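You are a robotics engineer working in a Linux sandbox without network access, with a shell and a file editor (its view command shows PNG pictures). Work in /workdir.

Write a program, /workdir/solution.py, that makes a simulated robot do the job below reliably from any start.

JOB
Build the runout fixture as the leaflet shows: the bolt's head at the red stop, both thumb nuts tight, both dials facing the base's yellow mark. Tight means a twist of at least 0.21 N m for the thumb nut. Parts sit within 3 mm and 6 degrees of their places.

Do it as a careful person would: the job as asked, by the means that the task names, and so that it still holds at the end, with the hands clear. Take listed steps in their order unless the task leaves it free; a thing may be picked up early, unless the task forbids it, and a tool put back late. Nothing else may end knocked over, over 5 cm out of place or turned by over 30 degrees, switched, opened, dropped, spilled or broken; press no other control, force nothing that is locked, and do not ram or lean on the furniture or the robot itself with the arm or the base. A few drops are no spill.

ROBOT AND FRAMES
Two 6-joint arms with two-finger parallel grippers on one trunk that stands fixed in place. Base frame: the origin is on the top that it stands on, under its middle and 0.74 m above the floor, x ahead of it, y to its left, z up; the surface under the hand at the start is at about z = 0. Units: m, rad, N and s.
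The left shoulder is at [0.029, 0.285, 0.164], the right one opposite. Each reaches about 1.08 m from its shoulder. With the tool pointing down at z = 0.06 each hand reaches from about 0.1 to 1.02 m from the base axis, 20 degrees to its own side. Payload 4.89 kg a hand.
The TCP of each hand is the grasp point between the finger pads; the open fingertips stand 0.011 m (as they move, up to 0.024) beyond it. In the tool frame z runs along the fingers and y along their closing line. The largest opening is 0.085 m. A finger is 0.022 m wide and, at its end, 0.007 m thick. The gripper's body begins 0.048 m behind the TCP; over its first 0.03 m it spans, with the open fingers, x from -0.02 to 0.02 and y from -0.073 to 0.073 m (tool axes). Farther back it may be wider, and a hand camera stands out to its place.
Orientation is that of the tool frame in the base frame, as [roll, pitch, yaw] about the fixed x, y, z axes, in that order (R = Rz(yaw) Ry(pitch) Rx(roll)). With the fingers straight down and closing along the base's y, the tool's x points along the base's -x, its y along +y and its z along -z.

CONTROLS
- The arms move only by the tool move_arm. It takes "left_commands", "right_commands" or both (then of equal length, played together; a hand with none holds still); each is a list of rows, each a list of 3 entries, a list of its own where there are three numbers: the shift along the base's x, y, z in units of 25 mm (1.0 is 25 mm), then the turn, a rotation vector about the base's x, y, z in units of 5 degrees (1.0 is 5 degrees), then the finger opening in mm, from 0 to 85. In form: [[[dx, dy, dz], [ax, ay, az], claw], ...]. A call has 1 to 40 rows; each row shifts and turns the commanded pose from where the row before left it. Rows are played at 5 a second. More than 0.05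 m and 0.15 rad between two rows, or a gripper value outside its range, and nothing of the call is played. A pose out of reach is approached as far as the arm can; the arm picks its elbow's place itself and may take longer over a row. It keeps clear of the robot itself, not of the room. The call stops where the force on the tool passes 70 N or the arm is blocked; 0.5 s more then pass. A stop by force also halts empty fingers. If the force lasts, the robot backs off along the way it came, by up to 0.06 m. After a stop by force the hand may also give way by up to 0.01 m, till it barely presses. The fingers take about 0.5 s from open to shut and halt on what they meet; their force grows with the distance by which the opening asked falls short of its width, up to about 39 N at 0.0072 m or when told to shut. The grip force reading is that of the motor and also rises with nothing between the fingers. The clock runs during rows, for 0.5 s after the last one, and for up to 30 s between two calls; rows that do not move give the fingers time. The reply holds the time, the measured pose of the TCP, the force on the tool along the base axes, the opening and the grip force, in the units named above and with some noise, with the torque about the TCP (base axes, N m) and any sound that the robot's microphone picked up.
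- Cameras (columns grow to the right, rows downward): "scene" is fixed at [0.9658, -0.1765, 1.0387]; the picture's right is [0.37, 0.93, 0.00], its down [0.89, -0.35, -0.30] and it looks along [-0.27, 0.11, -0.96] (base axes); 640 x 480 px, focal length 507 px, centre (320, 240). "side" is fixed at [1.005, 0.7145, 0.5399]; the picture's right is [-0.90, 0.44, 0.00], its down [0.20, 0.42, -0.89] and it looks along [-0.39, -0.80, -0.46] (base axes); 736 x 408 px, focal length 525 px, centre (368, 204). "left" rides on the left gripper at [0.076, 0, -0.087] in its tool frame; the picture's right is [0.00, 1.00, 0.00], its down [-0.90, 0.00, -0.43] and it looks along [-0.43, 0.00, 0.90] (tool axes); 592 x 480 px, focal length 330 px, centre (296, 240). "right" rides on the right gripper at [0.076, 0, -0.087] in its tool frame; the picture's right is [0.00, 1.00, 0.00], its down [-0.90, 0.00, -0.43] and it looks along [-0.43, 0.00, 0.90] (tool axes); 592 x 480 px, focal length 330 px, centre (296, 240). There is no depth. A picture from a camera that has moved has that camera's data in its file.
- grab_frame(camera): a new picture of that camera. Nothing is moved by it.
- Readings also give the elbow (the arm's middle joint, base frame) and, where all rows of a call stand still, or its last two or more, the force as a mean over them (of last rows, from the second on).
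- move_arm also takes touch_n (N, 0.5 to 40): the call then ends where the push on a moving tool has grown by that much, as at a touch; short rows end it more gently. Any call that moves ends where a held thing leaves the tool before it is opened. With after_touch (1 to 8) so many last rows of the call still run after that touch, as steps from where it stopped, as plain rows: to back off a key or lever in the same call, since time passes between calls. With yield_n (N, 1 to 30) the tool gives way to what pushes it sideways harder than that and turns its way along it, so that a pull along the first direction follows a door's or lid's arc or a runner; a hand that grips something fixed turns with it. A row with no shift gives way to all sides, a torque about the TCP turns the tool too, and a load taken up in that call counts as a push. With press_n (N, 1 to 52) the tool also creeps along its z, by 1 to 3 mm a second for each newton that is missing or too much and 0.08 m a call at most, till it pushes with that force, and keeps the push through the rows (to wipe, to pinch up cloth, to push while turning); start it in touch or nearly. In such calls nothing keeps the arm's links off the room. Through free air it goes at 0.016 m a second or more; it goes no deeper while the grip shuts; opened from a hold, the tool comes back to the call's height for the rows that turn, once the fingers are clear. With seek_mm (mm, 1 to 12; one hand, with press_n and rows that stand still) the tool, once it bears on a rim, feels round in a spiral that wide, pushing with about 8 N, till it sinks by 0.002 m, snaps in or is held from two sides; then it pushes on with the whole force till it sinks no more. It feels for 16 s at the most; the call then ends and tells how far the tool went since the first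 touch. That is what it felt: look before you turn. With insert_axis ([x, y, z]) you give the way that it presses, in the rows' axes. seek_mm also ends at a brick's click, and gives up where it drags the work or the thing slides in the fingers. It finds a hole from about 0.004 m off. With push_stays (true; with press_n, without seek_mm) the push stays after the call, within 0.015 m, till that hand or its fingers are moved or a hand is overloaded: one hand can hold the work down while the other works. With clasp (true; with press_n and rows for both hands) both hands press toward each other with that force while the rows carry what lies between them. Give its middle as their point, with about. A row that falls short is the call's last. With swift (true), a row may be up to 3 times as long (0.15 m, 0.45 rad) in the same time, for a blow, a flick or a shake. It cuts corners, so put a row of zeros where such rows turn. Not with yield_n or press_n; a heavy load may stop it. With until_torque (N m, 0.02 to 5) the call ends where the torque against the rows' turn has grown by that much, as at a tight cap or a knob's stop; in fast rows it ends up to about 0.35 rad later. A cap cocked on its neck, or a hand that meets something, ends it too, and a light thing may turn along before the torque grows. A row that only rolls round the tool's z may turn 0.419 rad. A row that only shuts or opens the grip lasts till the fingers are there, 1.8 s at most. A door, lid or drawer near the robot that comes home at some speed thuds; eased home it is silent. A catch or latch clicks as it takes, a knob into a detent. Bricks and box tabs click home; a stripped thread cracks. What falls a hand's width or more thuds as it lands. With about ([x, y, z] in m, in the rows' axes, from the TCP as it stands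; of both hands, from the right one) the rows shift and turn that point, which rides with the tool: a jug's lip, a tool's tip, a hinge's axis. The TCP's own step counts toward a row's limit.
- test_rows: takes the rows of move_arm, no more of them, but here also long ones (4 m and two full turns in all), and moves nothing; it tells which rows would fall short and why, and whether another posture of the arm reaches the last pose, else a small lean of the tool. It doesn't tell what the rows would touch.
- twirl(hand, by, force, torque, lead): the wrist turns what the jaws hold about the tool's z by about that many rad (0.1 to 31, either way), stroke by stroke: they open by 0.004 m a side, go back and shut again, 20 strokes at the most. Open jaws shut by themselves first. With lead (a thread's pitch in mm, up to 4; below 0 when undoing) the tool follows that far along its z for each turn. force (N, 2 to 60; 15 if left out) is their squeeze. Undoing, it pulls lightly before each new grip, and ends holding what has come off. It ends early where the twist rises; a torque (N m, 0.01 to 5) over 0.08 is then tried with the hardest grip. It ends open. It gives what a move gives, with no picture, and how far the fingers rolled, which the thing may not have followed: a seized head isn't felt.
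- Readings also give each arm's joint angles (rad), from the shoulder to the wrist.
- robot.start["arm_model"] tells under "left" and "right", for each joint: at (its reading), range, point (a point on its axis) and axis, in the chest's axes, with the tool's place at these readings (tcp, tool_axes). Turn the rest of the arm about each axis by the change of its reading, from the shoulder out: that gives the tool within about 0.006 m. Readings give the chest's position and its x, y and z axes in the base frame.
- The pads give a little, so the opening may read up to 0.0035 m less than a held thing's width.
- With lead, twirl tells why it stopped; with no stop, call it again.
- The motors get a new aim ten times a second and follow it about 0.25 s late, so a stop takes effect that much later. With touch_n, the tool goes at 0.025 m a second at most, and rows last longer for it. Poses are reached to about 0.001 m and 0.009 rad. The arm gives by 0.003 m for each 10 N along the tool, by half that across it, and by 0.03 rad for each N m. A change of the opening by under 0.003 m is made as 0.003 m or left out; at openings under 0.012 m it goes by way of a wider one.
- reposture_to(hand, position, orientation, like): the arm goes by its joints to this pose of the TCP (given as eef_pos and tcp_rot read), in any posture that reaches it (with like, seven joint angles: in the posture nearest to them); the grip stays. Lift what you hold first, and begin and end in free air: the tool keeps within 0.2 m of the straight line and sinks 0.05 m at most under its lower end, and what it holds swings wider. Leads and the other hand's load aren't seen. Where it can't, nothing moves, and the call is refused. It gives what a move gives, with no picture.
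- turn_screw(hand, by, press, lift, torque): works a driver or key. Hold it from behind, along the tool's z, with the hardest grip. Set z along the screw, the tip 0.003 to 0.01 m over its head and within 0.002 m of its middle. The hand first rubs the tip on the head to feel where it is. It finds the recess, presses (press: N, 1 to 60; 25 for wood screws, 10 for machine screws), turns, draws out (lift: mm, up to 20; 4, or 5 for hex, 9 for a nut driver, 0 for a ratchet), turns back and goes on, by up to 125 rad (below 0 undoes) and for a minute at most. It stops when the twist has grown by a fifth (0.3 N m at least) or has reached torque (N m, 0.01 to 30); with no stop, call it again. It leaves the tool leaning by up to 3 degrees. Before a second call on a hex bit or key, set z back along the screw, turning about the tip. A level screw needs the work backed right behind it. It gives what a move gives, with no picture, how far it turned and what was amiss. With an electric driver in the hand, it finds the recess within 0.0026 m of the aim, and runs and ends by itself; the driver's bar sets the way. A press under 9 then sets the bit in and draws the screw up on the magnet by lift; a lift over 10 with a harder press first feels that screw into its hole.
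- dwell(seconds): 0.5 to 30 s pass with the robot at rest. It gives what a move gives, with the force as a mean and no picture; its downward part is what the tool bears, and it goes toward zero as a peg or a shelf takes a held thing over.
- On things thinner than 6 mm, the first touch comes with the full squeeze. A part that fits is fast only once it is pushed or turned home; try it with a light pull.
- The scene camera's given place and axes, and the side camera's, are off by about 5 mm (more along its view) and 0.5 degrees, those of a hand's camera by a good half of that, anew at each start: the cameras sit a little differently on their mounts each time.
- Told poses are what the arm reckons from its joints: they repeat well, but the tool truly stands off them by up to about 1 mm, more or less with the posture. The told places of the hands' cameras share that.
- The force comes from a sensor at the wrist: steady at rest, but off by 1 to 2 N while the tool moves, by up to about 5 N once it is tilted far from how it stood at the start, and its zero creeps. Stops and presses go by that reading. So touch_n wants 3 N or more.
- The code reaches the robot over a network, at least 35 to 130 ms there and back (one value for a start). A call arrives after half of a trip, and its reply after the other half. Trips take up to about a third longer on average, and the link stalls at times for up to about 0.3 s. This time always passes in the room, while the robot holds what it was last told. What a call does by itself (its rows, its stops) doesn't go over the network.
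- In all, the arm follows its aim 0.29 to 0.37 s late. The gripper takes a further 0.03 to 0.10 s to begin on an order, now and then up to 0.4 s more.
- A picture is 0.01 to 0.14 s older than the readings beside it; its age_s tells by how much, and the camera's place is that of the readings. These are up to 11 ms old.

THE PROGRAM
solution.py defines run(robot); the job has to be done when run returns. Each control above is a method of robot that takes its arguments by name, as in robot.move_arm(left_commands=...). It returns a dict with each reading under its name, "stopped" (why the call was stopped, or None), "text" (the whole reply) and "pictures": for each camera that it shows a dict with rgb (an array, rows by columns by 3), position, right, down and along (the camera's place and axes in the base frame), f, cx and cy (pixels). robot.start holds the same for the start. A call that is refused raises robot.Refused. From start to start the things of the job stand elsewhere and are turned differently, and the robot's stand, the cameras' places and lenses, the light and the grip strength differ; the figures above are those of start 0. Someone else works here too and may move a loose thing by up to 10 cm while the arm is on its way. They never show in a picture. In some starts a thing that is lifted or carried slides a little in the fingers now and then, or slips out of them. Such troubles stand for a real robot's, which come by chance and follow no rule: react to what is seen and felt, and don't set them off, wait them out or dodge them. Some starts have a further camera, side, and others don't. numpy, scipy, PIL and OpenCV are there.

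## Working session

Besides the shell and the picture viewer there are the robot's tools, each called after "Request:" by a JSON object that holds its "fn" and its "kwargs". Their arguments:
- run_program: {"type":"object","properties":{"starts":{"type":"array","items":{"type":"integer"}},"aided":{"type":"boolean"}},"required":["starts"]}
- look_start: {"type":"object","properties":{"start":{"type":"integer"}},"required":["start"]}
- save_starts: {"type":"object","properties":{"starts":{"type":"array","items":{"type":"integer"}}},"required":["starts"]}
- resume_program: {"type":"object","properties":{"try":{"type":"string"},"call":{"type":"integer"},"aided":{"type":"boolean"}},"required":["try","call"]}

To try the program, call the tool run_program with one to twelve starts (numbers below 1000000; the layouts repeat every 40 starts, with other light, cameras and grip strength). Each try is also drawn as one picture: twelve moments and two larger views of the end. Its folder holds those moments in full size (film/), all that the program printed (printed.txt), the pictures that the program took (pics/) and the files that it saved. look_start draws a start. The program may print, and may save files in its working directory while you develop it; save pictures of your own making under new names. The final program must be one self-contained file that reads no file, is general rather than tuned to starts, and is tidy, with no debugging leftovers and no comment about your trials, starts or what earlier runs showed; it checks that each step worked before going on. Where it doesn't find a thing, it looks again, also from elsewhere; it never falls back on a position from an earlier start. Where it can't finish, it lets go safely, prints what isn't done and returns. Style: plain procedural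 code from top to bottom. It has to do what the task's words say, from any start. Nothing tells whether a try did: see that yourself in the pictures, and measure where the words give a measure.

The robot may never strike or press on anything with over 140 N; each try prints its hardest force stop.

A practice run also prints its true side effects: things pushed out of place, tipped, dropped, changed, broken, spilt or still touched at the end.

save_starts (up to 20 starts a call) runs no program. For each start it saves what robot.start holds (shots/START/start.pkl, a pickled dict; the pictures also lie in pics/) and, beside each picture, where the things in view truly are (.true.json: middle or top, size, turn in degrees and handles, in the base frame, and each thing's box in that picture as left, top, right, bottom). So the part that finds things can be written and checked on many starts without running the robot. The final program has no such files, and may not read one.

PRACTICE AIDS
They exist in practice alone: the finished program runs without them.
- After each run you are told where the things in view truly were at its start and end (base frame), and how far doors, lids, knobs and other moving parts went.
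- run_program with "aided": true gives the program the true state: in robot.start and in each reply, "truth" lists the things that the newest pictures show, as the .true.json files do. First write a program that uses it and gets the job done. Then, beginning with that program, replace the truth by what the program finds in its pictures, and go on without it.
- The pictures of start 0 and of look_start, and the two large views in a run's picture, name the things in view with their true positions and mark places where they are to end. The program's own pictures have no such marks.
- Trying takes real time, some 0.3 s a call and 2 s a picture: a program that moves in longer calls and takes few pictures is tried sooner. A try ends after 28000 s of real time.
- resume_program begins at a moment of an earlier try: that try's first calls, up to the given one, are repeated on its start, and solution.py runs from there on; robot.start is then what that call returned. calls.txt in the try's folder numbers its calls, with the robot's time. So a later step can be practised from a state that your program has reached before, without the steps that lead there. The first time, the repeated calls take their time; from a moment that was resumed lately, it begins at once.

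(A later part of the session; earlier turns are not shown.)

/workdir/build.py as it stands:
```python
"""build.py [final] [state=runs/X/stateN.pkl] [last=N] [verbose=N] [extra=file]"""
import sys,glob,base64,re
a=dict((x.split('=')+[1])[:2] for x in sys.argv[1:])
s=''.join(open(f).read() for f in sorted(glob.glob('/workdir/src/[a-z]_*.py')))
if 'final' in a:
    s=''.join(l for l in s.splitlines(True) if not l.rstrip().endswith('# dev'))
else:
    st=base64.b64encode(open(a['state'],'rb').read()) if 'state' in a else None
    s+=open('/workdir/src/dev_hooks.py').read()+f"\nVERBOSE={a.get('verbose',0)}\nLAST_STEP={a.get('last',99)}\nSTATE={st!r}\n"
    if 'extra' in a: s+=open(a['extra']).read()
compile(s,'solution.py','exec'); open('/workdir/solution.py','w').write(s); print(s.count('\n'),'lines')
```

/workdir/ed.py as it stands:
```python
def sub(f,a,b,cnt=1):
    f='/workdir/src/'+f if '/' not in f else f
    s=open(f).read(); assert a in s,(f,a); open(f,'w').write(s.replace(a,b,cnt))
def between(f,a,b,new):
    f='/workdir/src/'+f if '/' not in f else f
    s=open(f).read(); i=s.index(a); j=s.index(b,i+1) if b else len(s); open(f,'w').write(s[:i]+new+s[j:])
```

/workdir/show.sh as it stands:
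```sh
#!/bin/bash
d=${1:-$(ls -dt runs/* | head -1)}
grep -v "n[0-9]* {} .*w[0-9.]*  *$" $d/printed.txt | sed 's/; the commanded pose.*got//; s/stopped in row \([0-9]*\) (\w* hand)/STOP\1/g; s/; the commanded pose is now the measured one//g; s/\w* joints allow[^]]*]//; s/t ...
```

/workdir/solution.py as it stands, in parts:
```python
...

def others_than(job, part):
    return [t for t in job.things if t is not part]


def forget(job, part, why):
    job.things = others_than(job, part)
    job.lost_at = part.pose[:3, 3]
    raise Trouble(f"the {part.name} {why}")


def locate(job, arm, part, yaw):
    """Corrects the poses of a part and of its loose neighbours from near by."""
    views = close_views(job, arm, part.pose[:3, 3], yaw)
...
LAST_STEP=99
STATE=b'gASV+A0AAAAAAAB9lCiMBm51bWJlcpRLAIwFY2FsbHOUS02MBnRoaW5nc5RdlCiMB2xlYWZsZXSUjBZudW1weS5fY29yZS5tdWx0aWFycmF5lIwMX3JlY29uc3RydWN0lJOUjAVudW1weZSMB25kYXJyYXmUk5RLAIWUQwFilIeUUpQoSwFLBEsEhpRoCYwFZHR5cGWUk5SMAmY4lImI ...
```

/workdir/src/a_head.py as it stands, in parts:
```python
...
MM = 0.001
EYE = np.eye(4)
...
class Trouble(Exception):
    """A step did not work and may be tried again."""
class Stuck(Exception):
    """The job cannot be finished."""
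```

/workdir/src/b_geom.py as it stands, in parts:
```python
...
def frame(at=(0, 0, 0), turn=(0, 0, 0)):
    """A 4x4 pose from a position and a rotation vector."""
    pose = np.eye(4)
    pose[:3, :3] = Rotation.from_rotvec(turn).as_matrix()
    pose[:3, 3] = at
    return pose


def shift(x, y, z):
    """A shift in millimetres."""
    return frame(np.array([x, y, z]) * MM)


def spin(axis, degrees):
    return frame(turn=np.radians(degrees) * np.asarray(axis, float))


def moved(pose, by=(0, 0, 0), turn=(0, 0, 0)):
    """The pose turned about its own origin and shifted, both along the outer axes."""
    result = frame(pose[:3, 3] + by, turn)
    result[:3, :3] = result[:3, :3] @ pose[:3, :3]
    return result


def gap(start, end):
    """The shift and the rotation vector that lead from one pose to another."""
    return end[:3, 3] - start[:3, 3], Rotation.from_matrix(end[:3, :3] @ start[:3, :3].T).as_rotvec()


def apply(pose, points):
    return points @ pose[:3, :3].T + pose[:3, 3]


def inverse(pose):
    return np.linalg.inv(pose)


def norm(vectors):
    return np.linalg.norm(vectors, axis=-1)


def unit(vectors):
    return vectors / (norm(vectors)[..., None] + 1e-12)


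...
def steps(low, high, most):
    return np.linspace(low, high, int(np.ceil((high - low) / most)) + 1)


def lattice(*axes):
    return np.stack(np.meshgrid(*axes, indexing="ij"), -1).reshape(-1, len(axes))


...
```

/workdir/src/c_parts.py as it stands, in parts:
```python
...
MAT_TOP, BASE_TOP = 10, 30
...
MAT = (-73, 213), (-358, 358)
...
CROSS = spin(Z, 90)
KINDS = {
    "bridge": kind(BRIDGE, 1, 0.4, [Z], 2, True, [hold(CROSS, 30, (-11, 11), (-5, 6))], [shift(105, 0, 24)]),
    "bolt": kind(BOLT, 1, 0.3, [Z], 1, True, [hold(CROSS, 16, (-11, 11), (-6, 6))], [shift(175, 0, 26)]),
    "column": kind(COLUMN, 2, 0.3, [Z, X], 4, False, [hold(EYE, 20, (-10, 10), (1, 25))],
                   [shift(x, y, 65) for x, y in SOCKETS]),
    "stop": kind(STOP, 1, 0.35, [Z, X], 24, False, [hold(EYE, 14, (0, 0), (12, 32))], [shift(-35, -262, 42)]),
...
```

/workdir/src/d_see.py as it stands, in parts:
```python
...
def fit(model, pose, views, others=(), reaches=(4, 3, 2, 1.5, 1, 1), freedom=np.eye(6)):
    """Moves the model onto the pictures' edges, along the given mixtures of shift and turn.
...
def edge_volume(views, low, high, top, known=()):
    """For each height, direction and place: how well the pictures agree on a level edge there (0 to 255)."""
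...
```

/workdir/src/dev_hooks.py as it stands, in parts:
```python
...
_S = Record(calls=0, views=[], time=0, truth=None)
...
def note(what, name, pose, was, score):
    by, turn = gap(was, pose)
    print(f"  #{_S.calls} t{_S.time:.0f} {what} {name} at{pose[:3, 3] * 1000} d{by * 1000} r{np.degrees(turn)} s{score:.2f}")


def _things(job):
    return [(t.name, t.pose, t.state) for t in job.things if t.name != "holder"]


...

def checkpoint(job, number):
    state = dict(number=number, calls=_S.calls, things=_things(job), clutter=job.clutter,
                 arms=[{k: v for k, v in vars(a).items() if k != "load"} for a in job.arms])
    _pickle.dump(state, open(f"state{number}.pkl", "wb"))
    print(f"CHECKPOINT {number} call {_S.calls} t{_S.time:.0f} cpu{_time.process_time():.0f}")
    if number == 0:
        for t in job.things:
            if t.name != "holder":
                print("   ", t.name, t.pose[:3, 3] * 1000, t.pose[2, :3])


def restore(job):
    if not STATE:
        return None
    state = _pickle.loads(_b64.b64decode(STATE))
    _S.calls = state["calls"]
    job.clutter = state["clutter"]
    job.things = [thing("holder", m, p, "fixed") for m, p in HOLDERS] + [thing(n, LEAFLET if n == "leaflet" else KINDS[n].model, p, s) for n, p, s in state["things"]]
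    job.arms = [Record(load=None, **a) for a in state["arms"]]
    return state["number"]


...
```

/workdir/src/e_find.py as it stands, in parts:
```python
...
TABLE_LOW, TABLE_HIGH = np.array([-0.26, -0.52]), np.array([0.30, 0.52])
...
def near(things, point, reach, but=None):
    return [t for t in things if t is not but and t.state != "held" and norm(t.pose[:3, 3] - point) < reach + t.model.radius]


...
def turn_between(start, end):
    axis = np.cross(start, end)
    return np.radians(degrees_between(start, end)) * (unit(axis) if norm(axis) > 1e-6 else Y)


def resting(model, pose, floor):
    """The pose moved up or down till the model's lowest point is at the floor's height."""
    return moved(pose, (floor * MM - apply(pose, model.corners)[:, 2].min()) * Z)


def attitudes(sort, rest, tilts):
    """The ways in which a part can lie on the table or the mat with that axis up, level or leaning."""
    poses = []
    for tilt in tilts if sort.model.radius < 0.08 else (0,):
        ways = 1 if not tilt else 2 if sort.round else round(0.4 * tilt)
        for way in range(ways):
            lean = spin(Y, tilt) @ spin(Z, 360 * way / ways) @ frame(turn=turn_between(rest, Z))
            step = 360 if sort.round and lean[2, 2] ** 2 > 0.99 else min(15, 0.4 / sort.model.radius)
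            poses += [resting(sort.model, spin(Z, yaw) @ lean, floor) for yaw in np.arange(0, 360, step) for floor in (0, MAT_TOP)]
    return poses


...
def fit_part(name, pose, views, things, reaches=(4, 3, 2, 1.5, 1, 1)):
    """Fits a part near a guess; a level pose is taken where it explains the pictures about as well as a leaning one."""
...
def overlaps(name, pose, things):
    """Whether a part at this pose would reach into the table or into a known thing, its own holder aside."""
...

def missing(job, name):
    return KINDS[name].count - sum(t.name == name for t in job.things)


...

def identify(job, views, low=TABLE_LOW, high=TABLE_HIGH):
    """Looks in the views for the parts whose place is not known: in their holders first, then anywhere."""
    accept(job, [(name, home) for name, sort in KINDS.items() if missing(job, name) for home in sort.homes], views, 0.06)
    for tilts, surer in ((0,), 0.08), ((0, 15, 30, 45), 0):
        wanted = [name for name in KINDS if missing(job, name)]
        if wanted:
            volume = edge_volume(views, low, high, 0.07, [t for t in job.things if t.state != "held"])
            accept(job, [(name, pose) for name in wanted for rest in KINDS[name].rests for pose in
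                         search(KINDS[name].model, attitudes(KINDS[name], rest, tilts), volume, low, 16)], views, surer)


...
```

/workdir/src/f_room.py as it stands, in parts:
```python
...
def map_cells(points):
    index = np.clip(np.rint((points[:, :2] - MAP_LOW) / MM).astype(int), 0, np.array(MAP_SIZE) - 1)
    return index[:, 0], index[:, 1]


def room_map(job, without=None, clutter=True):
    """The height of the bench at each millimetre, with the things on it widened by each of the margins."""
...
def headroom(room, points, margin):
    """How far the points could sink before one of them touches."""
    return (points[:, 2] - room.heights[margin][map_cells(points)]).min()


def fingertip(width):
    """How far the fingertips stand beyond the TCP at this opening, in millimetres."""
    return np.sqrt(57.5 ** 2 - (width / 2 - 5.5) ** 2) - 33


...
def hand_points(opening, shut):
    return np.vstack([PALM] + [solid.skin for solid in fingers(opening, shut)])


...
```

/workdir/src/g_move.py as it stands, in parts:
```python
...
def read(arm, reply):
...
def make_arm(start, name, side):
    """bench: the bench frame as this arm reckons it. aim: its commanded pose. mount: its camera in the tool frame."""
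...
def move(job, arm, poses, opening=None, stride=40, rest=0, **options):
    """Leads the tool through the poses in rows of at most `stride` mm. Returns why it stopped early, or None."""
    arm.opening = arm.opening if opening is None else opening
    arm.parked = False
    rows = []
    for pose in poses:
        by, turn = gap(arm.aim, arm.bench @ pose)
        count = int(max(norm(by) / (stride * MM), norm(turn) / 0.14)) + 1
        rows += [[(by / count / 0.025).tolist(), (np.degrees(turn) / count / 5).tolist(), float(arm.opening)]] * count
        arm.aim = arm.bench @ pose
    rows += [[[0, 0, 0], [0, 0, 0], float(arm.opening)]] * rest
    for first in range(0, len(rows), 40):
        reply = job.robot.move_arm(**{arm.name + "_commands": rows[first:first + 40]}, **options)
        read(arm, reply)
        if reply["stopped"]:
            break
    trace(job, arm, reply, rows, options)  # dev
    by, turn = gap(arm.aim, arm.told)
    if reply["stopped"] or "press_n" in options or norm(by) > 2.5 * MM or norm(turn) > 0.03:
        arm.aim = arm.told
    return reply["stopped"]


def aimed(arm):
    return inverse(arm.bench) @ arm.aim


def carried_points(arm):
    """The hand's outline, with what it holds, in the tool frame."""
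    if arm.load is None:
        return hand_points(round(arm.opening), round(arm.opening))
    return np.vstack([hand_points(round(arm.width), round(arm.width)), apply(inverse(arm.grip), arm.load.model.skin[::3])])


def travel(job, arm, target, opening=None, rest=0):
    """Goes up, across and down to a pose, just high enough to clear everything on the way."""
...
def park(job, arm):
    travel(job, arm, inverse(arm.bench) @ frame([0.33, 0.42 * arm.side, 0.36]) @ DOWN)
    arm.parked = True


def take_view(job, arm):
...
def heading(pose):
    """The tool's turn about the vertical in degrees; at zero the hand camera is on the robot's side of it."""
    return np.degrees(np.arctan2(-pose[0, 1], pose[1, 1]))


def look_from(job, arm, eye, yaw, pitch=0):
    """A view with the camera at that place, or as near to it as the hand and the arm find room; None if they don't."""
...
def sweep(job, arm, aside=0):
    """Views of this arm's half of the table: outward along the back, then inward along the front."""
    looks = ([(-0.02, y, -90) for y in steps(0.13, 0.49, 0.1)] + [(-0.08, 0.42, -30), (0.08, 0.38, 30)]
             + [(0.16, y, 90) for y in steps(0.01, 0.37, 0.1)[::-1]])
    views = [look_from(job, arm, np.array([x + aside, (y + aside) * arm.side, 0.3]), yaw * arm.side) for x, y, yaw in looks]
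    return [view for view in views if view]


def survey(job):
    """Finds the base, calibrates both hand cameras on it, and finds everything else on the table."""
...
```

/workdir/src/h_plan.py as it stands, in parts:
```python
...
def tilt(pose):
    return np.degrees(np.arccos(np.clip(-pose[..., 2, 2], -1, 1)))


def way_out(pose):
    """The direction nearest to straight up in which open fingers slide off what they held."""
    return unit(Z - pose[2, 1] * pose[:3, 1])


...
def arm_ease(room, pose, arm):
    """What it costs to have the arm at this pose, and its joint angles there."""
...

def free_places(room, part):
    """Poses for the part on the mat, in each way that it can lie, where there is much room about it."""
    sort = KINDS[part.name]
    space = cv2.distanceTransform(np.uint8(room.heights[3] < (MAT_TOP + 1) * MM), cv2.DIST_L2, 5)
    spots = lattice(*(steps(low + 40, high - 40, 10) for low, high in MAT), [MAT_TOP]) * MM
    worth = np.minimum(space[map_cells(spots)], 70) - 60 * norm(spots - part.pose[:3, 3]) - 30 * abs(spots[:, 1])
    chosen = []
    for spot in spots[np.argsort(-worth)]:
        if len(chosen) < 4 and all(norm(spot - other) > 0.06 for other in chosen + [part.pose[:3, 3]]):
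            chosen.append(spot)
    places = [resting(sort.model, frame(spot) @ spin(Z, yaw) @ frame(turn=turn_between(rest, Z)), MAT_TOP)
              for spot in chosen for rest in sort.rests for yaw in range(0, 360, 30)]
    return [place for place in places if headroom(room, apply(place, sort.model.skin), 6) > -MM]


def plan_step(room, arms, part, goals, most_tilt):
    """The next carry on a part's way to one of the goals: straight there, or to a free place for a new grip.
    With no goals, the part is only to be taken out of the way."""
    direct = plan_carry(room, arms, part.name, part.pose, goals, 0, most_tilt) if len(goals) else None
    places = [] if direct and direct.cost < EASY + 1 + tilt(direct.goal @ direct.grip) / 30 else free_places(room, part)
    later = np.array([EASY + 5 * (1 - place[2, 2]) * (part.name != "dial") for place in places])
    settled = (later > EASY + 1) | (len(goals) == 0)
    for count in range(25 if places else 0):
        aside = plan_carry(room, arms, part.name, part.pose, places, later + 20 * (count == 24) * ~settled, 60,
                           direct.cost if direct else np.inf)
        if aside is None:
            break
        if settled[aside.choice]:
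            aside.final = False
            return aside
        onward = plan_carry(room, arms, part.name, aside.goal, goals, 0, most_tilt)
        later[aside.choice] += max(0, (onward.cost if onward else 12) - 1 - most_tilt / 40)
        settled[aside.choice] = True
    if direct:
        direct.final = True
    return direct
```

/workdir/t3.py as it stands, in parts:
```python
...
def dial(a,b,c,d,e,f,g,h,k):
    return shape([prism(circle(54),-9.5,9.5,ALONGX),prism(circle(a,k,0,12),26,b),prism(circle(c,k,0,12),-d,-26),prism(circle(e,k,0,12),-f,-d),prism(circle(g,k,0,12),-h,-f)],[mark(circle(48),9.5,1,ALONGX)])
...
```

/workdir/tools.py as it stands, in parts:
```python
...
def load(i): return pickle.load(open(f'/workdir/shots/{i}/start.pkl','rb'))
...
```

Request:
{"fn": "resume_program", "kwargs": {"try": "010_start49", "call": 77, "aided": true}}

```text
start 49: the program ran to its end; ended at 354 s after 195 calls; force stops 0; side effects: none; picture: runs/014_start49/film.png
truly, at the start (base frame, m): dowel pin middle [0.662, -0.148, 0.017], turned 17.0 degrees; dowel pin middle [0.304, -0.21, 0.017], turned 164.0 degrees; dowel pin middle [0.503, -0.065, 0.027], turned 158.0 degrees; dowel pin middle [0.42, -0.095, 0.027], turned 90.0 degrees; riser block middle [0.49, -0.313, 0.006], turned -129.0 degrees; vee block middle [0.639, -0.04, 0.024], turned -58.0 degrees; riser block middle [0.47, -0.166, 0.016], turned 31.0 degrees; vee block middle [0.575, -0.197, 0.024], turned -159.0 degrees; end stop middle [0.39, -0.162, 0.042], turned 90.0 degrees; long test bolt middle [0.6, 0.1, 0.026], turned 180.0 degrees; gauge bridge middle [0.53, 0.1, 0.024], turned 90.0 degrees; square column middle [0.595, 0.297, 0.065], turned 90.0 degrees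; thick washer middle [0.595, 0.365, 0.02], turned 90.0 degrees; square column middle [0.525, 0.297, 0.065], turned 90.0 degrees; thick washer middle [0.526, 0.365, 0.02], turned 100.0 degrees; dial gauge middle [0.481, 0.379, 0.02], turned 130.0 degrees
truly, at the end (base frame, m): dowel pin middle [0.445, 0.162, 0.035], turned 24.0 degrees; dowel pin middle [0.405, 0.162, 0.035], turned 159.0 degrees; dowel pin middle [0.445, 0.038, 0.035], turned 161.0 degrees; dowel pin middle [0.405, 0.038, 0.035], turned 87.0 degrees; riser block middle [0.425, 0.163, 0.036], turned -90.0 degrees; vee block middle [0.425, 0.038, 0.056], turned -90.0 degrees; riser block middle [0.425, 0.038, 0.036], turned 90.0 degrees; vee block middle [0.514, -0.158, 0.024], turned -149.0 degrees; end stop middle [0.39, -0.162, 0.042], turned 90.0 degrees; long test bolt middle [0.601, 0.1, 0.026], turned 180.0 degrees; gauge bridge middle [0.53, 0.1, 0.024], turned 90.0 degrees; square column middle [0.595, 0.297, 0.065], turned 90.0 degrees; thick washer middle [0.595, 0.365, 0.02], turned 90.0 degrees; square column middle [0.525, 0.297, 0.065], turned 90.0 degrees; thick washer middle [0.526, 0.365, 0.02], turned 100.0 degrees; dial gauge middle [0.481, 0.379, 0.02], turned 130.0 degrees
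.4  0. ] r[ 0.  -0.   0.1] s0.00
CHECKPOINT 6 call 240 t312 cpu13
  #246 t320 located bridge at[104.7   0.9  21.7] d[-0.2  1.  -2.3] r[ 1.   0.5 -0.2] s0.63
  #246 t320 located vee at[ 214.3 -139.9   24. ] d[ 0.3  0.2 -0. ] r[-0.  -0.   0.6] s0.52
plan vee right True 0.1 0.0 0.0 30 46 46
  #248 t322 hover vee at[ 215.3 -139.4   21.7] d[ 0.9  0.6 -2.3] r[ 1.  -1.4 -0.5] s0.63
  #249 t324 r n7 {'touch_n': 6} at[ 215.1 -140.3   37.5] err[ 0.8 -0.3 -0.2] F[-0.5  0.7  0.4] T[-12. -10.   2.] g0.0 w46.5  
  #251 t326 in hand vee at[ 0.4  0.  14.6] d[-0.1  0.   1. ] r[-0.  -0.6  0. ] s0.49
  #254 t331 in hand vee at[-0.1  0.  15. ] d[-0.5  0.   1.4] r[-0.  -0.8 -0. ] s0.53
  #255 t333 r n6 {'touch_n': 4} at[  1.5 -62.7  69.8] err[ 1.1 -0.7  2.2] F[-0.6  0.  -2.5] T[  1. -12.   1.] g36.5 w30.0 stopped in row 6 (right hand): the force on the tool changed by as much as was asked; the commanded pose now lies on the row's line, as far along as the tool got 
  #255 t333 lowered vee at[  1.5 -62.7  69.8] d[ 1.1 -0.7  0.2] r[0.  0.1 0.1] s10.07
  #256 t336 r n8 {'press_n': 16, 'yield_n': 1.5, 'insert_axis': [0, 0, -1]} at[  1.6 -62.5  69.6] err[ 0.1  0.2 -0.2] F[-1.9 -0.8 13.1] T[ 11. -26.   1.] g36.4 w30.0  
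  #256 t336 pressed vee at[  1.6 -62.5  69.6] d[ 1.2 -0.5  0. ] r[-0.1  0.2  0.1] s0.00
  #264 t345 located bridge at[105.2  -0.2  24. ] d[ 0.5 -1.   2.3] r[-1.  -0.5  0.2] s0.65
  #264 t345 located vee at[  0.6 -62.2  54.8] d[-0.5  0.3 -1.2] r[ 1.  -0.7  0.1] s0.55
  #264 t345 placed vee at[  0.6 -62.2  54.8] d[ 0.6 -0.2 -1.2] r[ 0.9 -0.6  0.2] s0.00
CHECKPOINT 7 call 264 t345 cpu15
  #270 t352 located vee at[ 150.2 -297.4   24. ] d[-0.2 -0.5 -0. ] r[0.  0.  0.4] s0.53
plan vee right True 0.2 0.0 0.0 30 46 46
  #272 t354 hover vee at[ 150.8 -297.6   23.2] d[ 0.5 -0.2 -0.8] r[ 0.  -0.7 -0.4] s0.05
Traceback (most recent call last):
  File "solution.py", line 1320, in run
    _run(_Counted(robot))
    ~~~~^^^^^^^^^^^^^^^^^
  File "solution.py", line 1240, in run
    if carry(job, part, [goal @ turn for turn in KINDS[name].turns], 0):
       ~~~~~^^^^^^^^^^^^^^^^^^^^^^^^^^^^^^^^^^^^^^^^^^^^^^^^^^^^^^^^^^^
  File "solution.py", line 1197, in carry
    take(job, part, plan)
    ~~~~^^^^^^^^^^^^^^^^^
  File "solution.py", line 1107, in take
    forget(job, part, "has been moved")
    ~~~~~~^^^^^^^^^^^^^^^^^^^^^^^^^^^^^
  File "solution.py", line 1077, in forget
    raise Trouble(f"the {part.name} {why}")
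<run_path>.Trouble: the vee has been moved

END call 272 t354 cpu16
```

```bash
cd /workdir; ./show.sh | grep -v "hover\|located\|touch_n\|press_n.: [12356][0-9], .yield"
```

```text
plan dowel right True 0.1 0.0 0.0 12 28 28
 #89 t111 in hand dowel at[ 3.2 0. 20.1] d[ 3.9 0. -5. ] r[ 0. -0.4 -0. ] s0.39
 #92 t116 in hand dowel at[ 1.6 -0. 22.1] d[ 2.3 -0. -3. ] r[ 0. -0.8 0. ] s0.44
 #93 t117 lowered dowel at[-20.5 -61.9 70.2] d[ 0.2 -0.1 10.1] r[ 0.1 0.2 -0.1] s12.00
 #94 t120 pressed dowel at[-21.1 -62.4 67.2] d[-0.4 -0.6 7.1] r[ 0.1 -0. -0.1] s0.00
 #99 t128 pushed dowel at[-20.5 -61.8 81.4] d[-0.5 0.2 5.1] r[-0.2 0. 0. ] s22.00
 #100 t130 pushed dowel at[-20.8 -62.4 76. ] d[-0.8 -0.4 -0.3] r[-0. -0.2 0. ] s36.00
 #107 t137 placed dowel at[-19.7 -63.3 34.8] d[ 0.3 -1.3 -0.2] r[ -2.9 3.8 104.1] s0.00
CHECKPOINT 1 call 107 t137 cpu3
plan dowel right True 0.2 0.0 0.0 12 28 28
 #118 t149 in hand dowel at[ 0.9 -0. 20.4] d[ 3.8 -0. -5.3] r[-0. -2.2 0. ] s0.49
 #121 t153 in hand dowel at[ 0.8 -0. 20.5] d[ 3.7 -0. -5.2] r[-0. -2.1 -0. ] s0.51
 #122 t155 lowered dowel at[ 17.4 -62.9 69. ] d[ 0.2 -0.1 8.3] r[-0. -0. 0.] s12.00
 #123 t157 pressed dowel at[ 17.1 -63. 64.8] d[-0.1 -0.2 4.1] r[ 0.2 -0.5 0. ] s0.00
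 #128 t164 pushed dowel at[ 17.2 -62.8 76.5] d[-2.8 -0.8 0.2] r[-0.3 -0.3 -0. ] s22.00
 #135 t172 placed dowel at[ 20.9 -63.4 34.5] d[ 0.9 -1.4 -0.5] r[-4.5 2.7 88.6] s0.00
CHECKPOINT 2 call 135 t172 cpu5
plan dowel right True 0.1 0.0 0.0 12 28 28
 #146 t184 in hand dowel at[ 2.9 0. 20.4] d[ 3.4 0. -4.7] r[-0. -2.1 0. ] s0.45
 #149 t189 in hand dowel at[ 2.4 0. 21.5] d[ 2.8 0. -3.6] r[ 0. -1.3 -0. ] s0.39
 #150 t191 lowered dowel at[-20.6 61.7 67.7] d[-0.2 -0.2 7.6] r[-0. -0.1 0.4] s12.00
 #151 t193 pressed dowel at[-20.6 62.1 64.6] d[-0.2 0.2 4.5] r[-0.3 -0.4 0. ] s0.00
 #156 t201 pushed dowel at[-20.4 61.5 76.5] d[-0.4 -0.5 0.2] r[ 0.2 -0.2 0. ] s22.00
 #163 t208 placed dowel at[-19.2 60.9 34.7] d[ 0.8 -1.1 -0.3] r[-6. 3.3 91.6] s0.00
CHECKPOINT 3 call 163 t208 cpu7
plan dowel right True 0.1 0.0 0.0 12 28 28
 #174 t221 in hand dowel at[ 2.6 0. 22.1] d[ 2.6 0. -3.9] r[-0. -1.7 0. ] s0.43
 #177 t227 in hand dowel at[ 2.8 0. 21.6] d[ 2.8 0. -4.4] r[-0. -1.8 0. ] s0.46
 #178 t228 lowered dowel at[20.4 62.5 71.5] d[ 0.4 0.5 10.5] r[-0. 0.3 0.1] s12.00
 #179 t230 pressed dowel at[19.9 61.8 67.8] d[-0.1 -0.2 6.8] r[ 0.2 -0.1 0.1] s0.00
 #184 t238 pushed dowel at[19.4 61.3 80.8] d[-0.6 -0.7 4.5] r[ 0.3 -0.2 -0. ] s22.00
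 #185 t240 pushed dowel at[18.6 60.5 76.1] d[-1.4 -1.5 -0.2] r[ 0.6 -0.6 -0. ] s36.00
 #192 t247 placed dowel at[20.2 61.2 35.5] d[ 0.2 -0.8 0.5] r[ -4.1 1.8 101.8] s0.00
CHECKPOINT 4 call 192 t247 cpu9
plan riser right True 0.2 0.0 0.0 30 46 46
 #203 t260 in hand riser at[-0.8 0. 21.5] d[-0.9 0. 1.8] r[ 0. -1.4 -0. ] s0.53
 #206 t266 in hand riser at[-0.8 0. 21.2] d[-1. 0. 1.5] r[ 0. -0.5 -0. ] s0.53
 #207 t269 lowered riser at[ 0.4 -61.8 56.2] d[0.3 0.2 0.5] r[-0. 0. -0.2] s22.07
 #208 t271 pressed riser at[ 0.4 -61.8 55.9] d[0.3 0.2 0.2] r[-0. 0. -0.2] s0.00
 #216 t281 placed riser at[ 0.6 -61.9 35.1] d[ 0.6 0.1 -0.9] r[-1.1 0.2 -0.4] s0.00
CHECKPOINT 5 call 216 t281 cpu11
plan riser right True 0.2 0.0 0.0 30 46 46
 #227 t293 in hand riser at[-0.8 0. 21.5] d[-0.6 0. 1.5] r[ 0. -1.1 -0. ] s0.53
 #230 t299 in hand riser at[-1.2 -0. 22.2] d[-1. -0. 2.2] r[ 0. -2.1 0. ] s0.53
 #231 t301 lowered riser at[ 0.3 62.6 76.6] d[ 0.4 0.6 20.6] r[-0.3 0.3 -0.2] s22.81
 #232 t303 pressed riser at[-0.1 62. 55.9] d[ 0. 0. -0.1] r[-0.4 0.1 0.1] s0.00
 #240 t312 placed riser at[-0.4 62.4 36. ] d[-0.4 0.4 0. ] r[ 0. -0. 0.1] s0.00
CHECKPOINT 6 call 240 t312 cpu13
plan vee right True 0.1 0.0 0.0 30 46 46
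 #251 t326 in hand vee at[ 0.4 0. 14.6] d[-0.1 0. 1. ] r[-0. -0.6 0. ] s0.49
 #254 t331 in hand vee at[-0.1 0. 15. ] d[-0.5 0. 1.4] r[-0. -0.8 -0. ] s0.53
 #255 t333 lowered vee at[ 1.5 -62.7 69.8] d[ 1.1 -0.7 0.2] r[0. 0.1 0.1] s10.07
 #256 t336 pressed vee at[ 1.6 -62.5 69.6] d[ 1.2 -0.5 0. ] r[-0.1 0.2 0.1] s0.00
 #264 t345 placed vee at[ 0.6 -62.2 54.8] d[ 0.6 -0.2 -1.2] r[ 0.9 -0.6 0.2] s0.00
CHECKPOINT 7 call 264 t345 cpu15
plan vee right True 0.2 0.0 0.0 30 46 46
Traceback (most recent call last):
 File "solution.py", line 1320, in run
 _run(_Counted(robot))
 ~~~~^^^^^^^^^^^^^^^^^
 File "solution.py", line 1240, in run
 if carry(job, part, [goal @ turn for turn in KINDS[name].turns], 0):
 ~~~~~^^^^^^^^^^^^^^^^^^^^^^^^^^^^^^^^^^^^^^^^^^^^^^^^^^^^^^^^^^^
 File "solution.py", line 1197, in carry
 take(job, part, plan)
 ~~~~^^^^^^^^^^^^^^^^^
 File "solution.py", line 1107, in take
 forget(job, part, "has been moved")
 ~~~~~~^^^^^^^^^^^^^^^^^^^^^^^^^^^^^
 File "solution.py", line 1077, in forget
 raise Trouble(f"the {part.name} {why}")
<run_path>.Trouble: the vee has been moved

END call 272 t354 cpu16
```

```bash
cd /workdir; python - <<'E'
from ed import *
# floors for the search
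sub('e_find.py','def attitudes(sort, rest, tilts):\n    """The ways in which a part can lie on the table or the mat with that axis up, level or leaning."""','def attitudes(sort, rest, tilts, floors):\n    """The ways in which a part can lie on floors of these heights with that axis up, level or leaning."""')
sub('e_find.py','for floor in (0, MAT_TOP)]\n    return poses','for floor in floors]\n    return poses')
sub('e_find.py','def identify(job, views, low=TABLE_LOW, high=TABLE_HIGH):','def identify(job, views, low=TABLE_LOW, high=TABLE_HIGH, floors=(0, MAT_TOP)):')
sub('e_find.py','edge_volume(views, low, high, 0.07, [','edge_volume(views, low, high, 0.06 + max(floors) * MM, [')
sub('e_find.py','attitudes(KINDS[name], rest, tilts)','attitudes(KINDS[name], rest, tilts, floors)')
sub('e_find.py','''def missing(job, name):''','''def others_than(job, part):
    return [t for t in job.things if t is not part]


def forget(job, part, why):
    """Strikes a part off the map, so that it is looked for again."""
    job.things = others_than(job, part)
    job.lost_at = part.pose[:3, 3]
    return Trouble(f"the {part.name} {why}")


def missing(job, name):''')
between('g_move.py','    by, turn = gap(arm.aim, arm.told)\n','def aimed','''    by, turn = gap(arm.aim, arm.told)
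    adrift = reply["stopped"] or "press_n" in options or norm(by) > 4 * MM or norm(turn) > 0.03
    arm.aim = arm.told if adrift else moved(arm.aim, 0.2 * by, 0.2 * turn)
    if arm.load and arm.width < arm.grip_width - 4:
        part, arm.load = arm.load, None
        part.pose = arm.pose @ inverse(arm.grip)
        raise forget(job, part, "slipped out of the fingers")
    return reply["stopped"]


''')
E
cat > src/i_carry.py <<'E'
# ---------------------------------------------------------------- carrying one part

SINK = [0, 0, -1]


def close_views(job, arm, point, yaw, height=175):
    """Near views of a point, from both sides and from behind."""
    eyes = apply(frame(point) @ spin(Z, yaw), np.array([(-0.1, -0.37, 1), (-0.1, 0.37, 1), (-0.6, 0, 0.95)]) * height * MM)
    if norm(eyes[1] - arm.pose[:3, 3]) < norm(eyes[0] - arm.pose[:3, 3]):
        eyes = eyes[[1, 0, 2]]
    return [view for view in (look_from(job, arm, eye, yaw) for eye in eyes) if view]


def locate(job, arm, part, yaw):
    """Corrects the poses of a part and of its loose neighbours from near by."""
    views = close_views(job, arm, part.pose[:3, 3], yaw)
    for other in sorted(near(job.things, part.pose[:3, 3], 0.05), key=lambda t: t is part):
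        if other is part or other.state == "loose" and norm(other.pose[:3, 3] - part.pose[:3, 3]) < 0.08:
            pose, score = fit_part(other.name, other.pose, views, others_than(job, other), (6, 4, 3, 2, 1.5, 1, 1))
            note("located", other.name, pose, other.pose, score)  # dev
            if score > KINDS[other.name].sure:
                other.pose = pose
            elif other is part:
                raise forget(job, part, "is not where it was")


def across_ray(view, pose, by):
    return norm(np.cross(by, unit(pose[:3, 3] - view.pose[:3, 3])))


def still_there(job, arm, part):
    """Whether one picture from where the hand is shows the part at its pose."""
    view = take_view(job, arm)
    pose, score = fit(part.model, part.pose, [view], near(others_than(job, part), part.pose[:3, 3], 0.05), (3, 2, 1.5, 1))
    note("glance", part.name, pose, part.pose, score)  # dev
    return score > KINDS[part.name].sure - 0.08 and across_ray(view, pose, gap(pose, part.pose)[0]) < 2 * MM


def clear_above(room, pose, points, way):
    """The pose drawn back along the way till the points are well above everything."""
    while headroom(room, apply(pose, points), 3) < 8 * MM:
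        pose = moved(pose, 2 * MM * way)
    return pose


def seen_in_hand(job, arm, guess, rivals=(EYE,)):
    """The held part's pose in the tool frame as the hand camera shows it, and the score. It can slide only along the pads."""
    view = take_view(job, arm)
    view.pose = arm.mount
    along_pads = np.eye(6)[[0, 2, 4]]
    fits = [fit(arm.load.model, rival @ guess, [view], (), (6, 4, 3, 2, 1.5, 1, 1), along_pads) for rival in rivals]
    return max(fits, key=lambda found: found[1] + 0.05 * (found is fits[0]))


def take(job, part, plan):
    """Grips a part and lifts it."""
    arm, grasp = plan.arm, plan.start @ plan.grip
    hover = clear_above(room_map(job), grasp, hand_points(plan.opening, 0), way_out(grasp))
    travel(job, arm, hover, plan.opening, rest=1)
    if not still_there(job, arm, part):
        raise forget(job, part, "has been moved")
    if move(job, arm, [grasp], stride=5, touch_n=6) and norm(gap(arm.pose, grasp)[0]) > 2 * MM:
        raise forget(job, part, "could not be reached: the fingers met something")
    move(job, arm, [], 0, rest=2)
    if abs(arm.width - plan.width) > 3.5:
        width = arm.width
        move(job, arm, [], plan.opening, rest=1)
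        raise forget(job, part, f"was missed: the fingers shut to {width:.0f} mm")
    arm.load, arm.grip_width, arm.release, part.state = part, arm.width, plan.opening, "held"
    arm.grip = plan.grip @ frame(apply(inverse(grasp), arm.pose[:3, 3]) * [1, 0, 1])
    arm.seen, score = seen_in_hand(job, arm, inverse(arm.grip))
    note("in hand", part.name, arm.seen, inverse(arm.grip), score)  # dev
    move(job, arm, [moved(grasp, 25 * MM * Z)], stride=8)


def has_slid(job, arm):
    """Looks at the part between the fingers and corrects the grip if it has slid."""
    rivals = [EYE] + [shift(x, 0, z) @ spin(Y, turn) for x, z, turn in lattice((-5, 0, 5), (0, 6), (-12, 0, 12))]
    pose, score = seen_in_hand(job, arm, arm.seen, rivals)
    note("slide", arm.load.name, pose, arm.seen, score)  # dev
    by, turn = gap(arm.seen, pose)
    ray = unit(pose[:3, 3] - arm.mount[:3, 3])
    if score < KINDS[arm.load.name].sure - 0.1:
        raise Trouble(f"the {arm.load.name} lies askew in the fingers")
    if norm(np.cross(by, ray)) < 0.8 * MM and abs(by @ ray) < 4 * MM and norm(turn) < np.radians(2.5):
        return False
    arm.grip = inverse(moved(inverse(arm.grip), by, turn))
    arm.seen = pose
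    return True


def let_go(job, arm, opening):
    """Opens the fingers and draws them off."""
    part, here = arm.load, arm.pose
    part.pose, part.state, arm.load = here @ inverse(arm.grip), "loose", None
    move(job, arm, [], opening, rest=2)
    move(job, arm, [clear_above(room_map(job), aimed(arm), hand_points(opening, 0), way_out(here))], stride=12, rest=1)


def height_over(arm, pose):
    return arm.pose[2, 3] - pose[2, 3]


def put(job, plan):
    """Brings the held part to its goal and lets go once it is felt to be in place."""
    arm, part, room = plan.arm, plan.arm.load, room_map(job)
    depth = -headroom(room, apply(plan.goal, part.model.skin), 1)
    for _ in range(3):
        travel(job, arm, clear_above(room, plan.goal @ arm.grip, carried_points(arm), Z), rest=1)
        if has_slid(job, arm):
            continue
        target = plan.goal @ arm.grip
        move(job, arm, [moved(target, -3 * MM * Z)], stride=4, touch_n=4)
        note("lowered", part.name, arm.pose, target, depth * 1000)  # dev
        if depth < 4 * MM or part.name == "nut" or slide_in(job, arm, target, depth):
            break
    else:
        raise Trouble(f"the {part.name} does not go into its place")
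    if part.name == "nut" and depth > 4 * MM:
        tighten(job, arm)
    let_go(job, arm, plan.release)
    if part.name in ("dowel", "stop", "column") and depth > 4 * MM:
        push_home(job, arm, part, plan.goal)


def slide_in(job, arm, target, depth):
    """Presses the held part down, feeling round for the hole if it bears on the rim. Tells whether it went in."""
    mouth = min(depth - 2.5 * MM, 12 * MM)
    if height_over(arm, target) > 1.5 * MM:
        move(job, arm, [], rest=8, press_n=16, yield_n=1.5, insert_axis=SINK)
        note("pressed", arm.load.name, arm.pose, target, 0)  # dev
    if height_over(arm, target) > mouth:
        move(job, arm, [], rest=2, press_n=16, seek_mm=5, insert_axis=SINK)
        note("sought", arm.load.name, arm.pose, target, 0)  # dev
    return height_over(arm, target) < mouth


def push_home(job, arm, part, goal):
    """Presses on the part's top with the shut fingertips till it is at its height."""
    home = aimed(arm)
    home[:3, 3] = goal[:3, 3] + (part.model.corners[:, 2].max() + fingertip(0) * MM) * Z
    move(job, arm, [moved(home, height_over(arm, home) * Z)], 0, rest=1)
    move(job, arm, [home], stride=4, touch_n=4)
    for force in 24, 36, 50:
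        move(job, arm, [], rest=7, press_n=force, yield_n=1.5)
        note("pushed", part.name, arm.pose, home, force)  # dev
        if height_over(arm, home) < 0.8 * MM:
            break
    part.pose = moved(goal, height_over(arm, home) * Z)
    move(job, arm, [moved(aimed(arm), 25 * MM * Z)], 28, stride=12, rest=1)


def tighten(job, arm):
    for _ in range(4):
        reply = job.robot.twirl(hand=arm.name, by=31, force=15, torque=0.3, lead=1.5)
        read(arm, reply)
        arm.aim = arm.told
        print(arm.pose[:3, 3] * 1000, reply["text"], {k: v for k, v in reply.items() if k not in ("text", "pictures", "truth") and not k.startswith(("left", "right", "chest"))})  # dev
        if reply["stopped"]:
            break


def carry(job, part, goals, most_tilt):
    """Takes a part one step toward one of the goals. Returns the plan that was carried out, or None if there is none."""
    plan = plan_step(room_map(job, part), job.arms, part, goals, most_tilt)
    if plan:
        locate(job, plan.arm, part, heading(plan.start @ plan.grip))
        plan = plan_step(room_map(job, part), [plan.arm], part, goals, most_tilt)
    if plan:
        print("plan", part.name, plan.arm.name, plan.final, round(plan.cost, 1), tilt(plan.start @ plan.grip).round(), tilt(plan.goal @ plan.grip).round(), plan.width, plan.opening, plan.release)  # dev
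        take(job, part, plan)
        put(job, plan)
    return plan


E
cat > src/j_job.py <<'E'
# ---------------------------------------------------------------- the job

STEPS = ([("dowel", shift(x, y, 35)) for y in (-62, 62) for x in (-20, 20)]
         + [("riser", shift(0, y, 36) @ CROSS) for y in (-62, 62)]
         + [("vee", shift(0, y, 56) @ CROSS) for y in (-62, 62)]
         + [("stop", shift(0, -100, 50)), ("bolt", shift(0, -7.2, 66.8))]
         + [("column", shift(0, y, 73)) for y in (-130, 130)]
         + [("bridge", shift(0, 0, 104))]
         + [("washer", shift(0, y, 112)) for y in (-130, 130)]
         + [("nut", shift(0, y, 122)) for y in (-130, 130)]
         + [("dial", shift(0, y, 141.5)) for y in (-33, 33)])


def loose(job, name):
    return [t for t in job.things if t.name == name and t.state == "loose"]


def steps_left(job):
    return [(name, goal) for name, goal in STEPS
            if not any(t.name == name and t.state == "set" and norm(gap(t.pose, goal)[0]) < 5 * MM for t in job.things)]


def is_at(part, goal):
    misses = [gap(part.pose @ turn, goal) for turn in KINDS[part.name].alike]
    if KINDS[part.name].round:
        misses = [(by, turn_between(part.pose[:3, 2] * np.sign(part.pose[2, 2]), Z)) for by, _ in misses[:1]]
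    return any(norm(by) < 2.7 * MM and norm(turn) < np.radians(9 if part.name == "dowel" else 5) for by, turn in misses)


def look_around(job, point):
    """Looks for the lost parts within a hand's breadth of a point."""
    arm = job.arms[int(point[1] > 0)] if abs(point[1]) > 0.1 else min(job.arms, key=lambda each: each.parked)
    spot = np.r_[np.clip(point[:2], TABLE_LOW + 0.1, TABLE_HIGH - 0.1), 0]
    views = close_views(job, arm, spot, 60 * arm.side, 270) + close_views(job, arm, spot, -30 * arm.side, 270)
    for floors in (0, MAT_TOP, BASE_TOP), (20, 42, 56, 70, 110):
        identify(job, views, spot[:2] - 0.16, spot[:2] + 0.16, floors)


def look_everywhere(job, aside):
    views = [view for arm in job.arms for view in sweep(job, arm, aside)]
    identify(job, views, floors=(0, MAT_TOP, BASE_TOP))


def burden(job, part):
    """A loose part that lies over this one, or None."""
    own = apply(part.pose, part.model.skin[::3])
    below = cKDTree(own[:, :2])
    for other in near(job.things, part.pose[:3, 3], part.model.radius, part):
        if other.state == "loose":
            points = apply(other.pose, other.model.skin[::3])
            over = below.query(points[:, :2])[0] < 1.5 * MM
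            under = cKDTree(points[:, :2]).query(own[:, :2])[0] < 1.5 * MM
            if over.sum() > 5 and points[over, 2].mean() > own[under, 2].mean() + 2 * MM:
                return other
    return None


def stand_dial(job, dial):
    """Takes a lying dial toward a free post, where it can be gripped from above."""
    homes = [home @ turn for home in KINDS["dial"].homes if not overlaps("dial", home, others_than(job, dial))
             for turn in (EYE, spin(Z, 180))]
    return carry(job, dial, homes, 60)


def advance(job, name, goal):
    """Does the next thing that helps this step on."""
    lying = [dial for dial in loose(job, "dial") if dial.pose[2, 2] < 0.9]
    parts = lying or loose(job, name)
    part = min(parts, key=lambda t: norm(t.pose[:3, 3] - goal[:3, 3]) - t.pose[2, 2] ** 2 + 5 * bool(burden(job, t)))
    if burden(job, part):
        plan = carry(job, burden(job, part), [], 0)
    elif lying:
        plan = stand_dial(job, part)
    else:
        plan = carry(job, part, [goal @ turn for turn in KINDS[name].turns], 0)
        if plan and plan.final:
            if not (is_at(part, goal) and still_there(job, plan.arm, part)):
                locate(job, plan.arm, part, heading(plan.arm.pose))
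            if not is_at(part, goal):
                raise Trouble(f"the {name} is not in its place")
            part.pose, part.state = goal, "set"
    if not plan:
        neighbours = [t for t in near(job.things, part.pose[:3, 3], part.model.radius + 0.04, part) if t.state == "loose"]
        if not any(carry(job, t, [], 0) for t in sorted(neighbours, key=lambda t: norm(gap(t.pose, part.pose)[0]))):
            raise forget(job, part, "leaves no room for the fingers")


def recover(job):
    """After a mishap: sets down what a hand holds, and raises the hands."""
    for arm in job.arms:
        if not arm.parked:
            move(job, arm, [clear_above(room_map(job), moved(aimed(arm), 20 * MM * Z), carried_points(arm), Z)], stride=10)
        if arm.load:
            set_down(job, arm)


def set_down(job, arm):
    """Lays what the hand holds on a free part of the mat, as it is held."""
    room, part = room_map(job), arm.load
    part.pose = aimed(arm) @ inverse(arm.grip)
    for spot in free_spots(room, part):
        pose = resting(part.model, moved(part.pose, spot - part.pose[:3, 3]), MAT_TOP) @ arm.grip
        if arm_ease(room, pose, arm)[0] < 2:
            travel(job, arm, clear_above(room, pose, carried_points(arm), Z))
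            move(job, arm, [moved(pose, -15 * MM * Z)], stride=4, touch_n=4)
            return let_go(job, arm, arm.release)
    raise Stuck(f"there is no room to lay the {part.name} down")


def build(job):
    """Works through the steps in the leaflet's order, trying again where something goes wrong."""
    setbacks = searches = 0
    while steps_left(job):
        name, goal = steps_left(job)[0]
        if len(STEPS) - len(steps_left(job)) >= LAST_STEP: break  # dev
        try:
            recover(job) if any(arm.load for arm in job.arms) or setbacks and job.shaken else None
            job.shaken = False
            if job.lost_at is not None:
                point, job.lost_at = job.lost_at, None
                look_around(job, point)
            elif loose(job, name):
                advance(job, name, goal)
            elif searches < 4:
                look_everywhere(job, (0.03, -0.03, 0.06, 0)[searches])
                searches += 1
            else:
                raise Stuck(f"a {name} cannot be found")
            checkpoint(job)  # dev
        except Trouble as trouble:
            print(f"Trying again: {trouble}.")
            setbacks, job.shaken = setbacks + 1, True
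            if setbacks > MOST_SETBACKS:
                raise Stuck(f"too much went wrong; last, {trouble}")


def run(robot):
    job = Record(robot=robot, arms=[make_arm(robot.start, "right", -1), make_arm(robot.start, "left", 1)], things=[], clutter=[],
                 lost_at=None, shaken=False)
    if not restore(job):  # dev
        survey(job)
        checkpoint(job)  # dev
    build(job)
    for arm in job.arms:
        park(job, arm)
E
python - <<'E'
from ed import *
between('h_plan.py','def free_places','def plan_step','''def free_spots(room, part):
    """A few points on the mat with much room about them."""
    space = cv2.distanceTransform(np.uint8(room.heights[3] < (MAT_TOP + 1) * MM), cv2.DIST_L2, 5)
    spots = lattice(*(steps(low + 40, high - 40, 10) for low, high in MAT), [MAT_TOP]) * MM
    worth = np.minimum(space[map_cells(spots)], 70) - 60 * norm(spots - part.pose[:3, 3]) - 30 * abs(spots[:, 1])
    chosen = []
    for spot in spots[np.argsort(-worth)]:
        if len(chosen) < 4 and all(norm(spot - other) > 0.06 for other in chosen + [part.pose[:3, 3]]):
            chosen.append(spot)
    return chosen


def free_places(room, part):
    """Poses for the part at the free spots, in each way that it can lie."""
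    sort = KINDS[part.name]
    places = [resting(sort.model, frame(spot) @ spin(Z, yaw) @ frame(turn=turn_between(rest, Z)), MAT_TOP)
              for spot in free_spots(room, part) for rest in sort.rests for yaw in range(0, 360, 30)]
    return [place for place in places if headroom(room, apply(place, sort.model.skin), 6) > -MM]


''')
between('dev_hooks.py','def checkpoint','def restore','''def checkpoint(job):
    number = _S.calls
    state = dict(calls=_S.calls, things=_things(job), clutter=job.clutter, lost_at=job.lost_at,
                 arms=[{k: v for k, v in vars(a).items() if k != "load"} for a in job.arms])
    _pickle.dump(state, open(f"state{number}.pkl", "wb"))
    print(f"CHECKPOINT call {_S.calls} done {len(STEPS) - len(steps_left(job))} t{_S.time:.0f} cpu{_time.process_time():.0f}")
    if not hasattr(_S, "listed") and not STATE:
        _S.listed = True
        for t in job.things:
            if t.name != "holder":
                print("   ", t.name, t.pose[:3, 3] * 1000, t.pose[2, :3])


''')
sub('dev_hooks.py','    return state["number"]','    job.lost_at = state.get("lost_at")\n    return True')
sub('/workdir/build.py','LAST_STEP=','MOST_SETBACKS={a.get(\'setbacks\',4)}\\nLAST_STEP=')
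E
python build.py state=runs/014_start49/state7.pkl
```

```text
1496 lines
```

Request:
{"fn": "resume_program", "kwargs": {"try": "014_start49", "call": 264, "aided": true}}

```text
start 49: the program ran to its end; ended at 875 s after 282 calls; force stops 0; side effects: none; picture: runs/015_start49/film.png
truly, at the start (base frame, m): dowel pin middle [0.662, -0.148, 0.017], turned 17.0 degrees; dowel pin middle [0.304, -0.21, 0.017], turned 164.0 degrees; dowel pin middle [0.503, -0.065, 0.027], turned 158.0 degrees; dowel pin middle [0.42, -0.095, 0.027], turned 90.0 degrees; riser block middle [0.49, -0.313, 0.006], turned -129.0 degrees; vee block middle [0.639, -0.04, 0.024], turned -58.0 degrees; riser block middle [0.47, -0.166, 0.016], turned 31.0 degrees; vee block middle [0.575, -0.197, 0.024], turned -159.0 degrees; end stop middle [0.39, -0.162, 0.042], turned 90.0 degrees; long test bolt middle [0.6, 0.1, 0.026], turned 180.0 degrees; gauge bridge middle [0.53, 0.1, 0.024], turned 90.0 degrees; square column middle [0.595, 0.297, 0.065], turned 90.0 degrees; thick washer middle [0.595, 0.365, 0.02], turned 90.0 degrees; square column middle [0.525, 0.297, 0.065], turned 90.0 degrees; thick washer middle [0.526, 0.365, 0.02], turned 100.0 degrees; dial gauge middle [0.481, 0.379, 0.02], turned 130.0 degrees
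truly, at the end (base frame, m): dowel pin middle [0.445, 0.162, 0.035], turned 24.0 degrees; dowel pin middle [0.405, 0.162, 0.035], turned 159.0 degrees; dowel pin middle [0.445, 0.038, 0.035], turned 161.0 degrees; dowel pin middle [0.405, 0.038, 0.035], turned 87.0 degrees; riser block middle [0.425, 0.163, 0.036], turned -90.0 degrees; vee block middle [0.425, 0.038, 0.056], turned -90.0 degrees; riser block middle [0.425, 0.038, 0.036], turned 90.0 degrees; vee block middle [0.425, 0.162, 0.056], turned -90.0 degrees; end stop middle [0.425, 0.0, 0.05], turned 29.0 degrees; long test bolt middle [0.425, 0.094, 0.067], turned 180.0 degrees; gauge bridge middle [0.425, 0.101, 0.106], turned 90.0 degrees; square column middle [0.425, 0.23, 0.073], turned 90.0 degrees; thick washer middle [0.595, 0.365, 0.02], turned 90.0 degrees; square column middle [0.425, -0.03, 0.073], turned 180.0 degrees; thick washer middle [0.504, 0.366, 0.012], turned 87.0 degrees; dial gauge middle [0.41, 0.326, 0.065], turned 165.0 degrees
4.9  44.4] err[0.4 0.2 0.1] F[-0.4  0.7  1.2] T[-10.  -5.   2.] g0.0 w41.7  
Trying again: the washer was missed: the fingers shut to 0 mm.
CHECKPOINT call 487 done 13 t730 cpu75
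  #493 t738 located washer at[ 78.4 265.2  12. ] d[-0.  -0.1  0. ] r[-0.   0.  -0.6] s0.56
plan washer left True 1.8 0.0 0.0 26 42 42
  #495 t740 glance washer at[ 76.5 265.1  15.1] d[-1.9 -0.1  3.1] r[ 0.5 -1.4  2.4] s0.58
  #496 t742 l n2 {'touch_n': 6} at[ 75.2 265.6  36.7] err[-0.3 -0.2  0.4] F[0.2 0.1 0.7] T[-1.  2.  1.] g0.0 w41.7  
Trying again: the washer was missed: the fingers shut to 0 mm.
CHECKPOINT call 511 done 13 t764 cpu79
  #517 t771 located washer at[ 78.4 265.5  11.8] d[ 0.   0.3 -0.2] r[   8.7    3.5 -151.7] s0.58
plan washer left False 5.8 1.0 7.0 26 40 42
  #519 t804 glance washer at[ 80.2 266.1  14.8] d[1.7 0.6 2.9] r[-0.9  8.7  1.8] s0.48
  #520 t806 l n3 {'touch_n': 6} at[ 71.5 260.6  36.4] err[0.1 0.1 0.2] F[-0.1  0.5  0.4] T[-6. -2.  2.] g0.1 w42.0  
Trying again: the washer was missed: the fingers shut to 0 mm.
CHECKPOINT call 535 done 13 t829 cpu110
  #541 t837 located washer at[ 78.5 265.4  11.8] d[ 0.   0.1 -0.2] r[   9.6    2.7 -164.3] s0.57
plan washer left False 5.7 1.0 7.0 26 42 42
  #543 t870 glance washer at[ 80.3 265.8  15. ] d[1.7 0.4 3.2] r[-1.2 10.1  0.9] s0.49
  #544 t872 l n3 {'touch_n': 6} at[ 70.2 262.5  35.9] err[-0.4  0.5 -0.3] F[0.  0.3 0.8] T[-4. -1.  1.] g0.0 w42.9  
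Trying again: the washer was missed: the fingers shut to 0 mm.
Traceback (most recent call last):
  File "solution.py", line 1377, in build
    advance(job, name, goal)
    ~~~~~~~^^^^^^^^^^^^^^^^^
  File "solution.py", line 1329, in advance
    plan = carry(job, part, [goal @ turn for turn in KINDS[name].turns], 0)
  File "solution.py", line 1250, in carry
    take(job, part, plan)
    ~~~~^^^^^^^^^^^^^^^^^
  File "solution.py", line 1147, in take
    raise forget(job, part, f"was missed: the fingers shut to {width:.0f} mm")
<run_path>.Trouble: the washer was missed: the fingers shut to 0 mm

During handling of the above exception, another exception occurred:

Traceback (most recent call last):
  File "solution.py", line 1477, in run
    _run(_Counted(robot))
    ~~~~^^^^^^^^^^^^^^^^^
  File "solution.py", line 1397, in run
    build(job)
    ~~~~~^^^^^
  File "solution.py", line 1388, in build
    raise Stuck(f"too much went wrong; last, {trouble}")
<run_path>.Stuck: too much went wrong; last, the washer was missed: the fingers shut to 0 mm

END call 546 t875 cpu139
```

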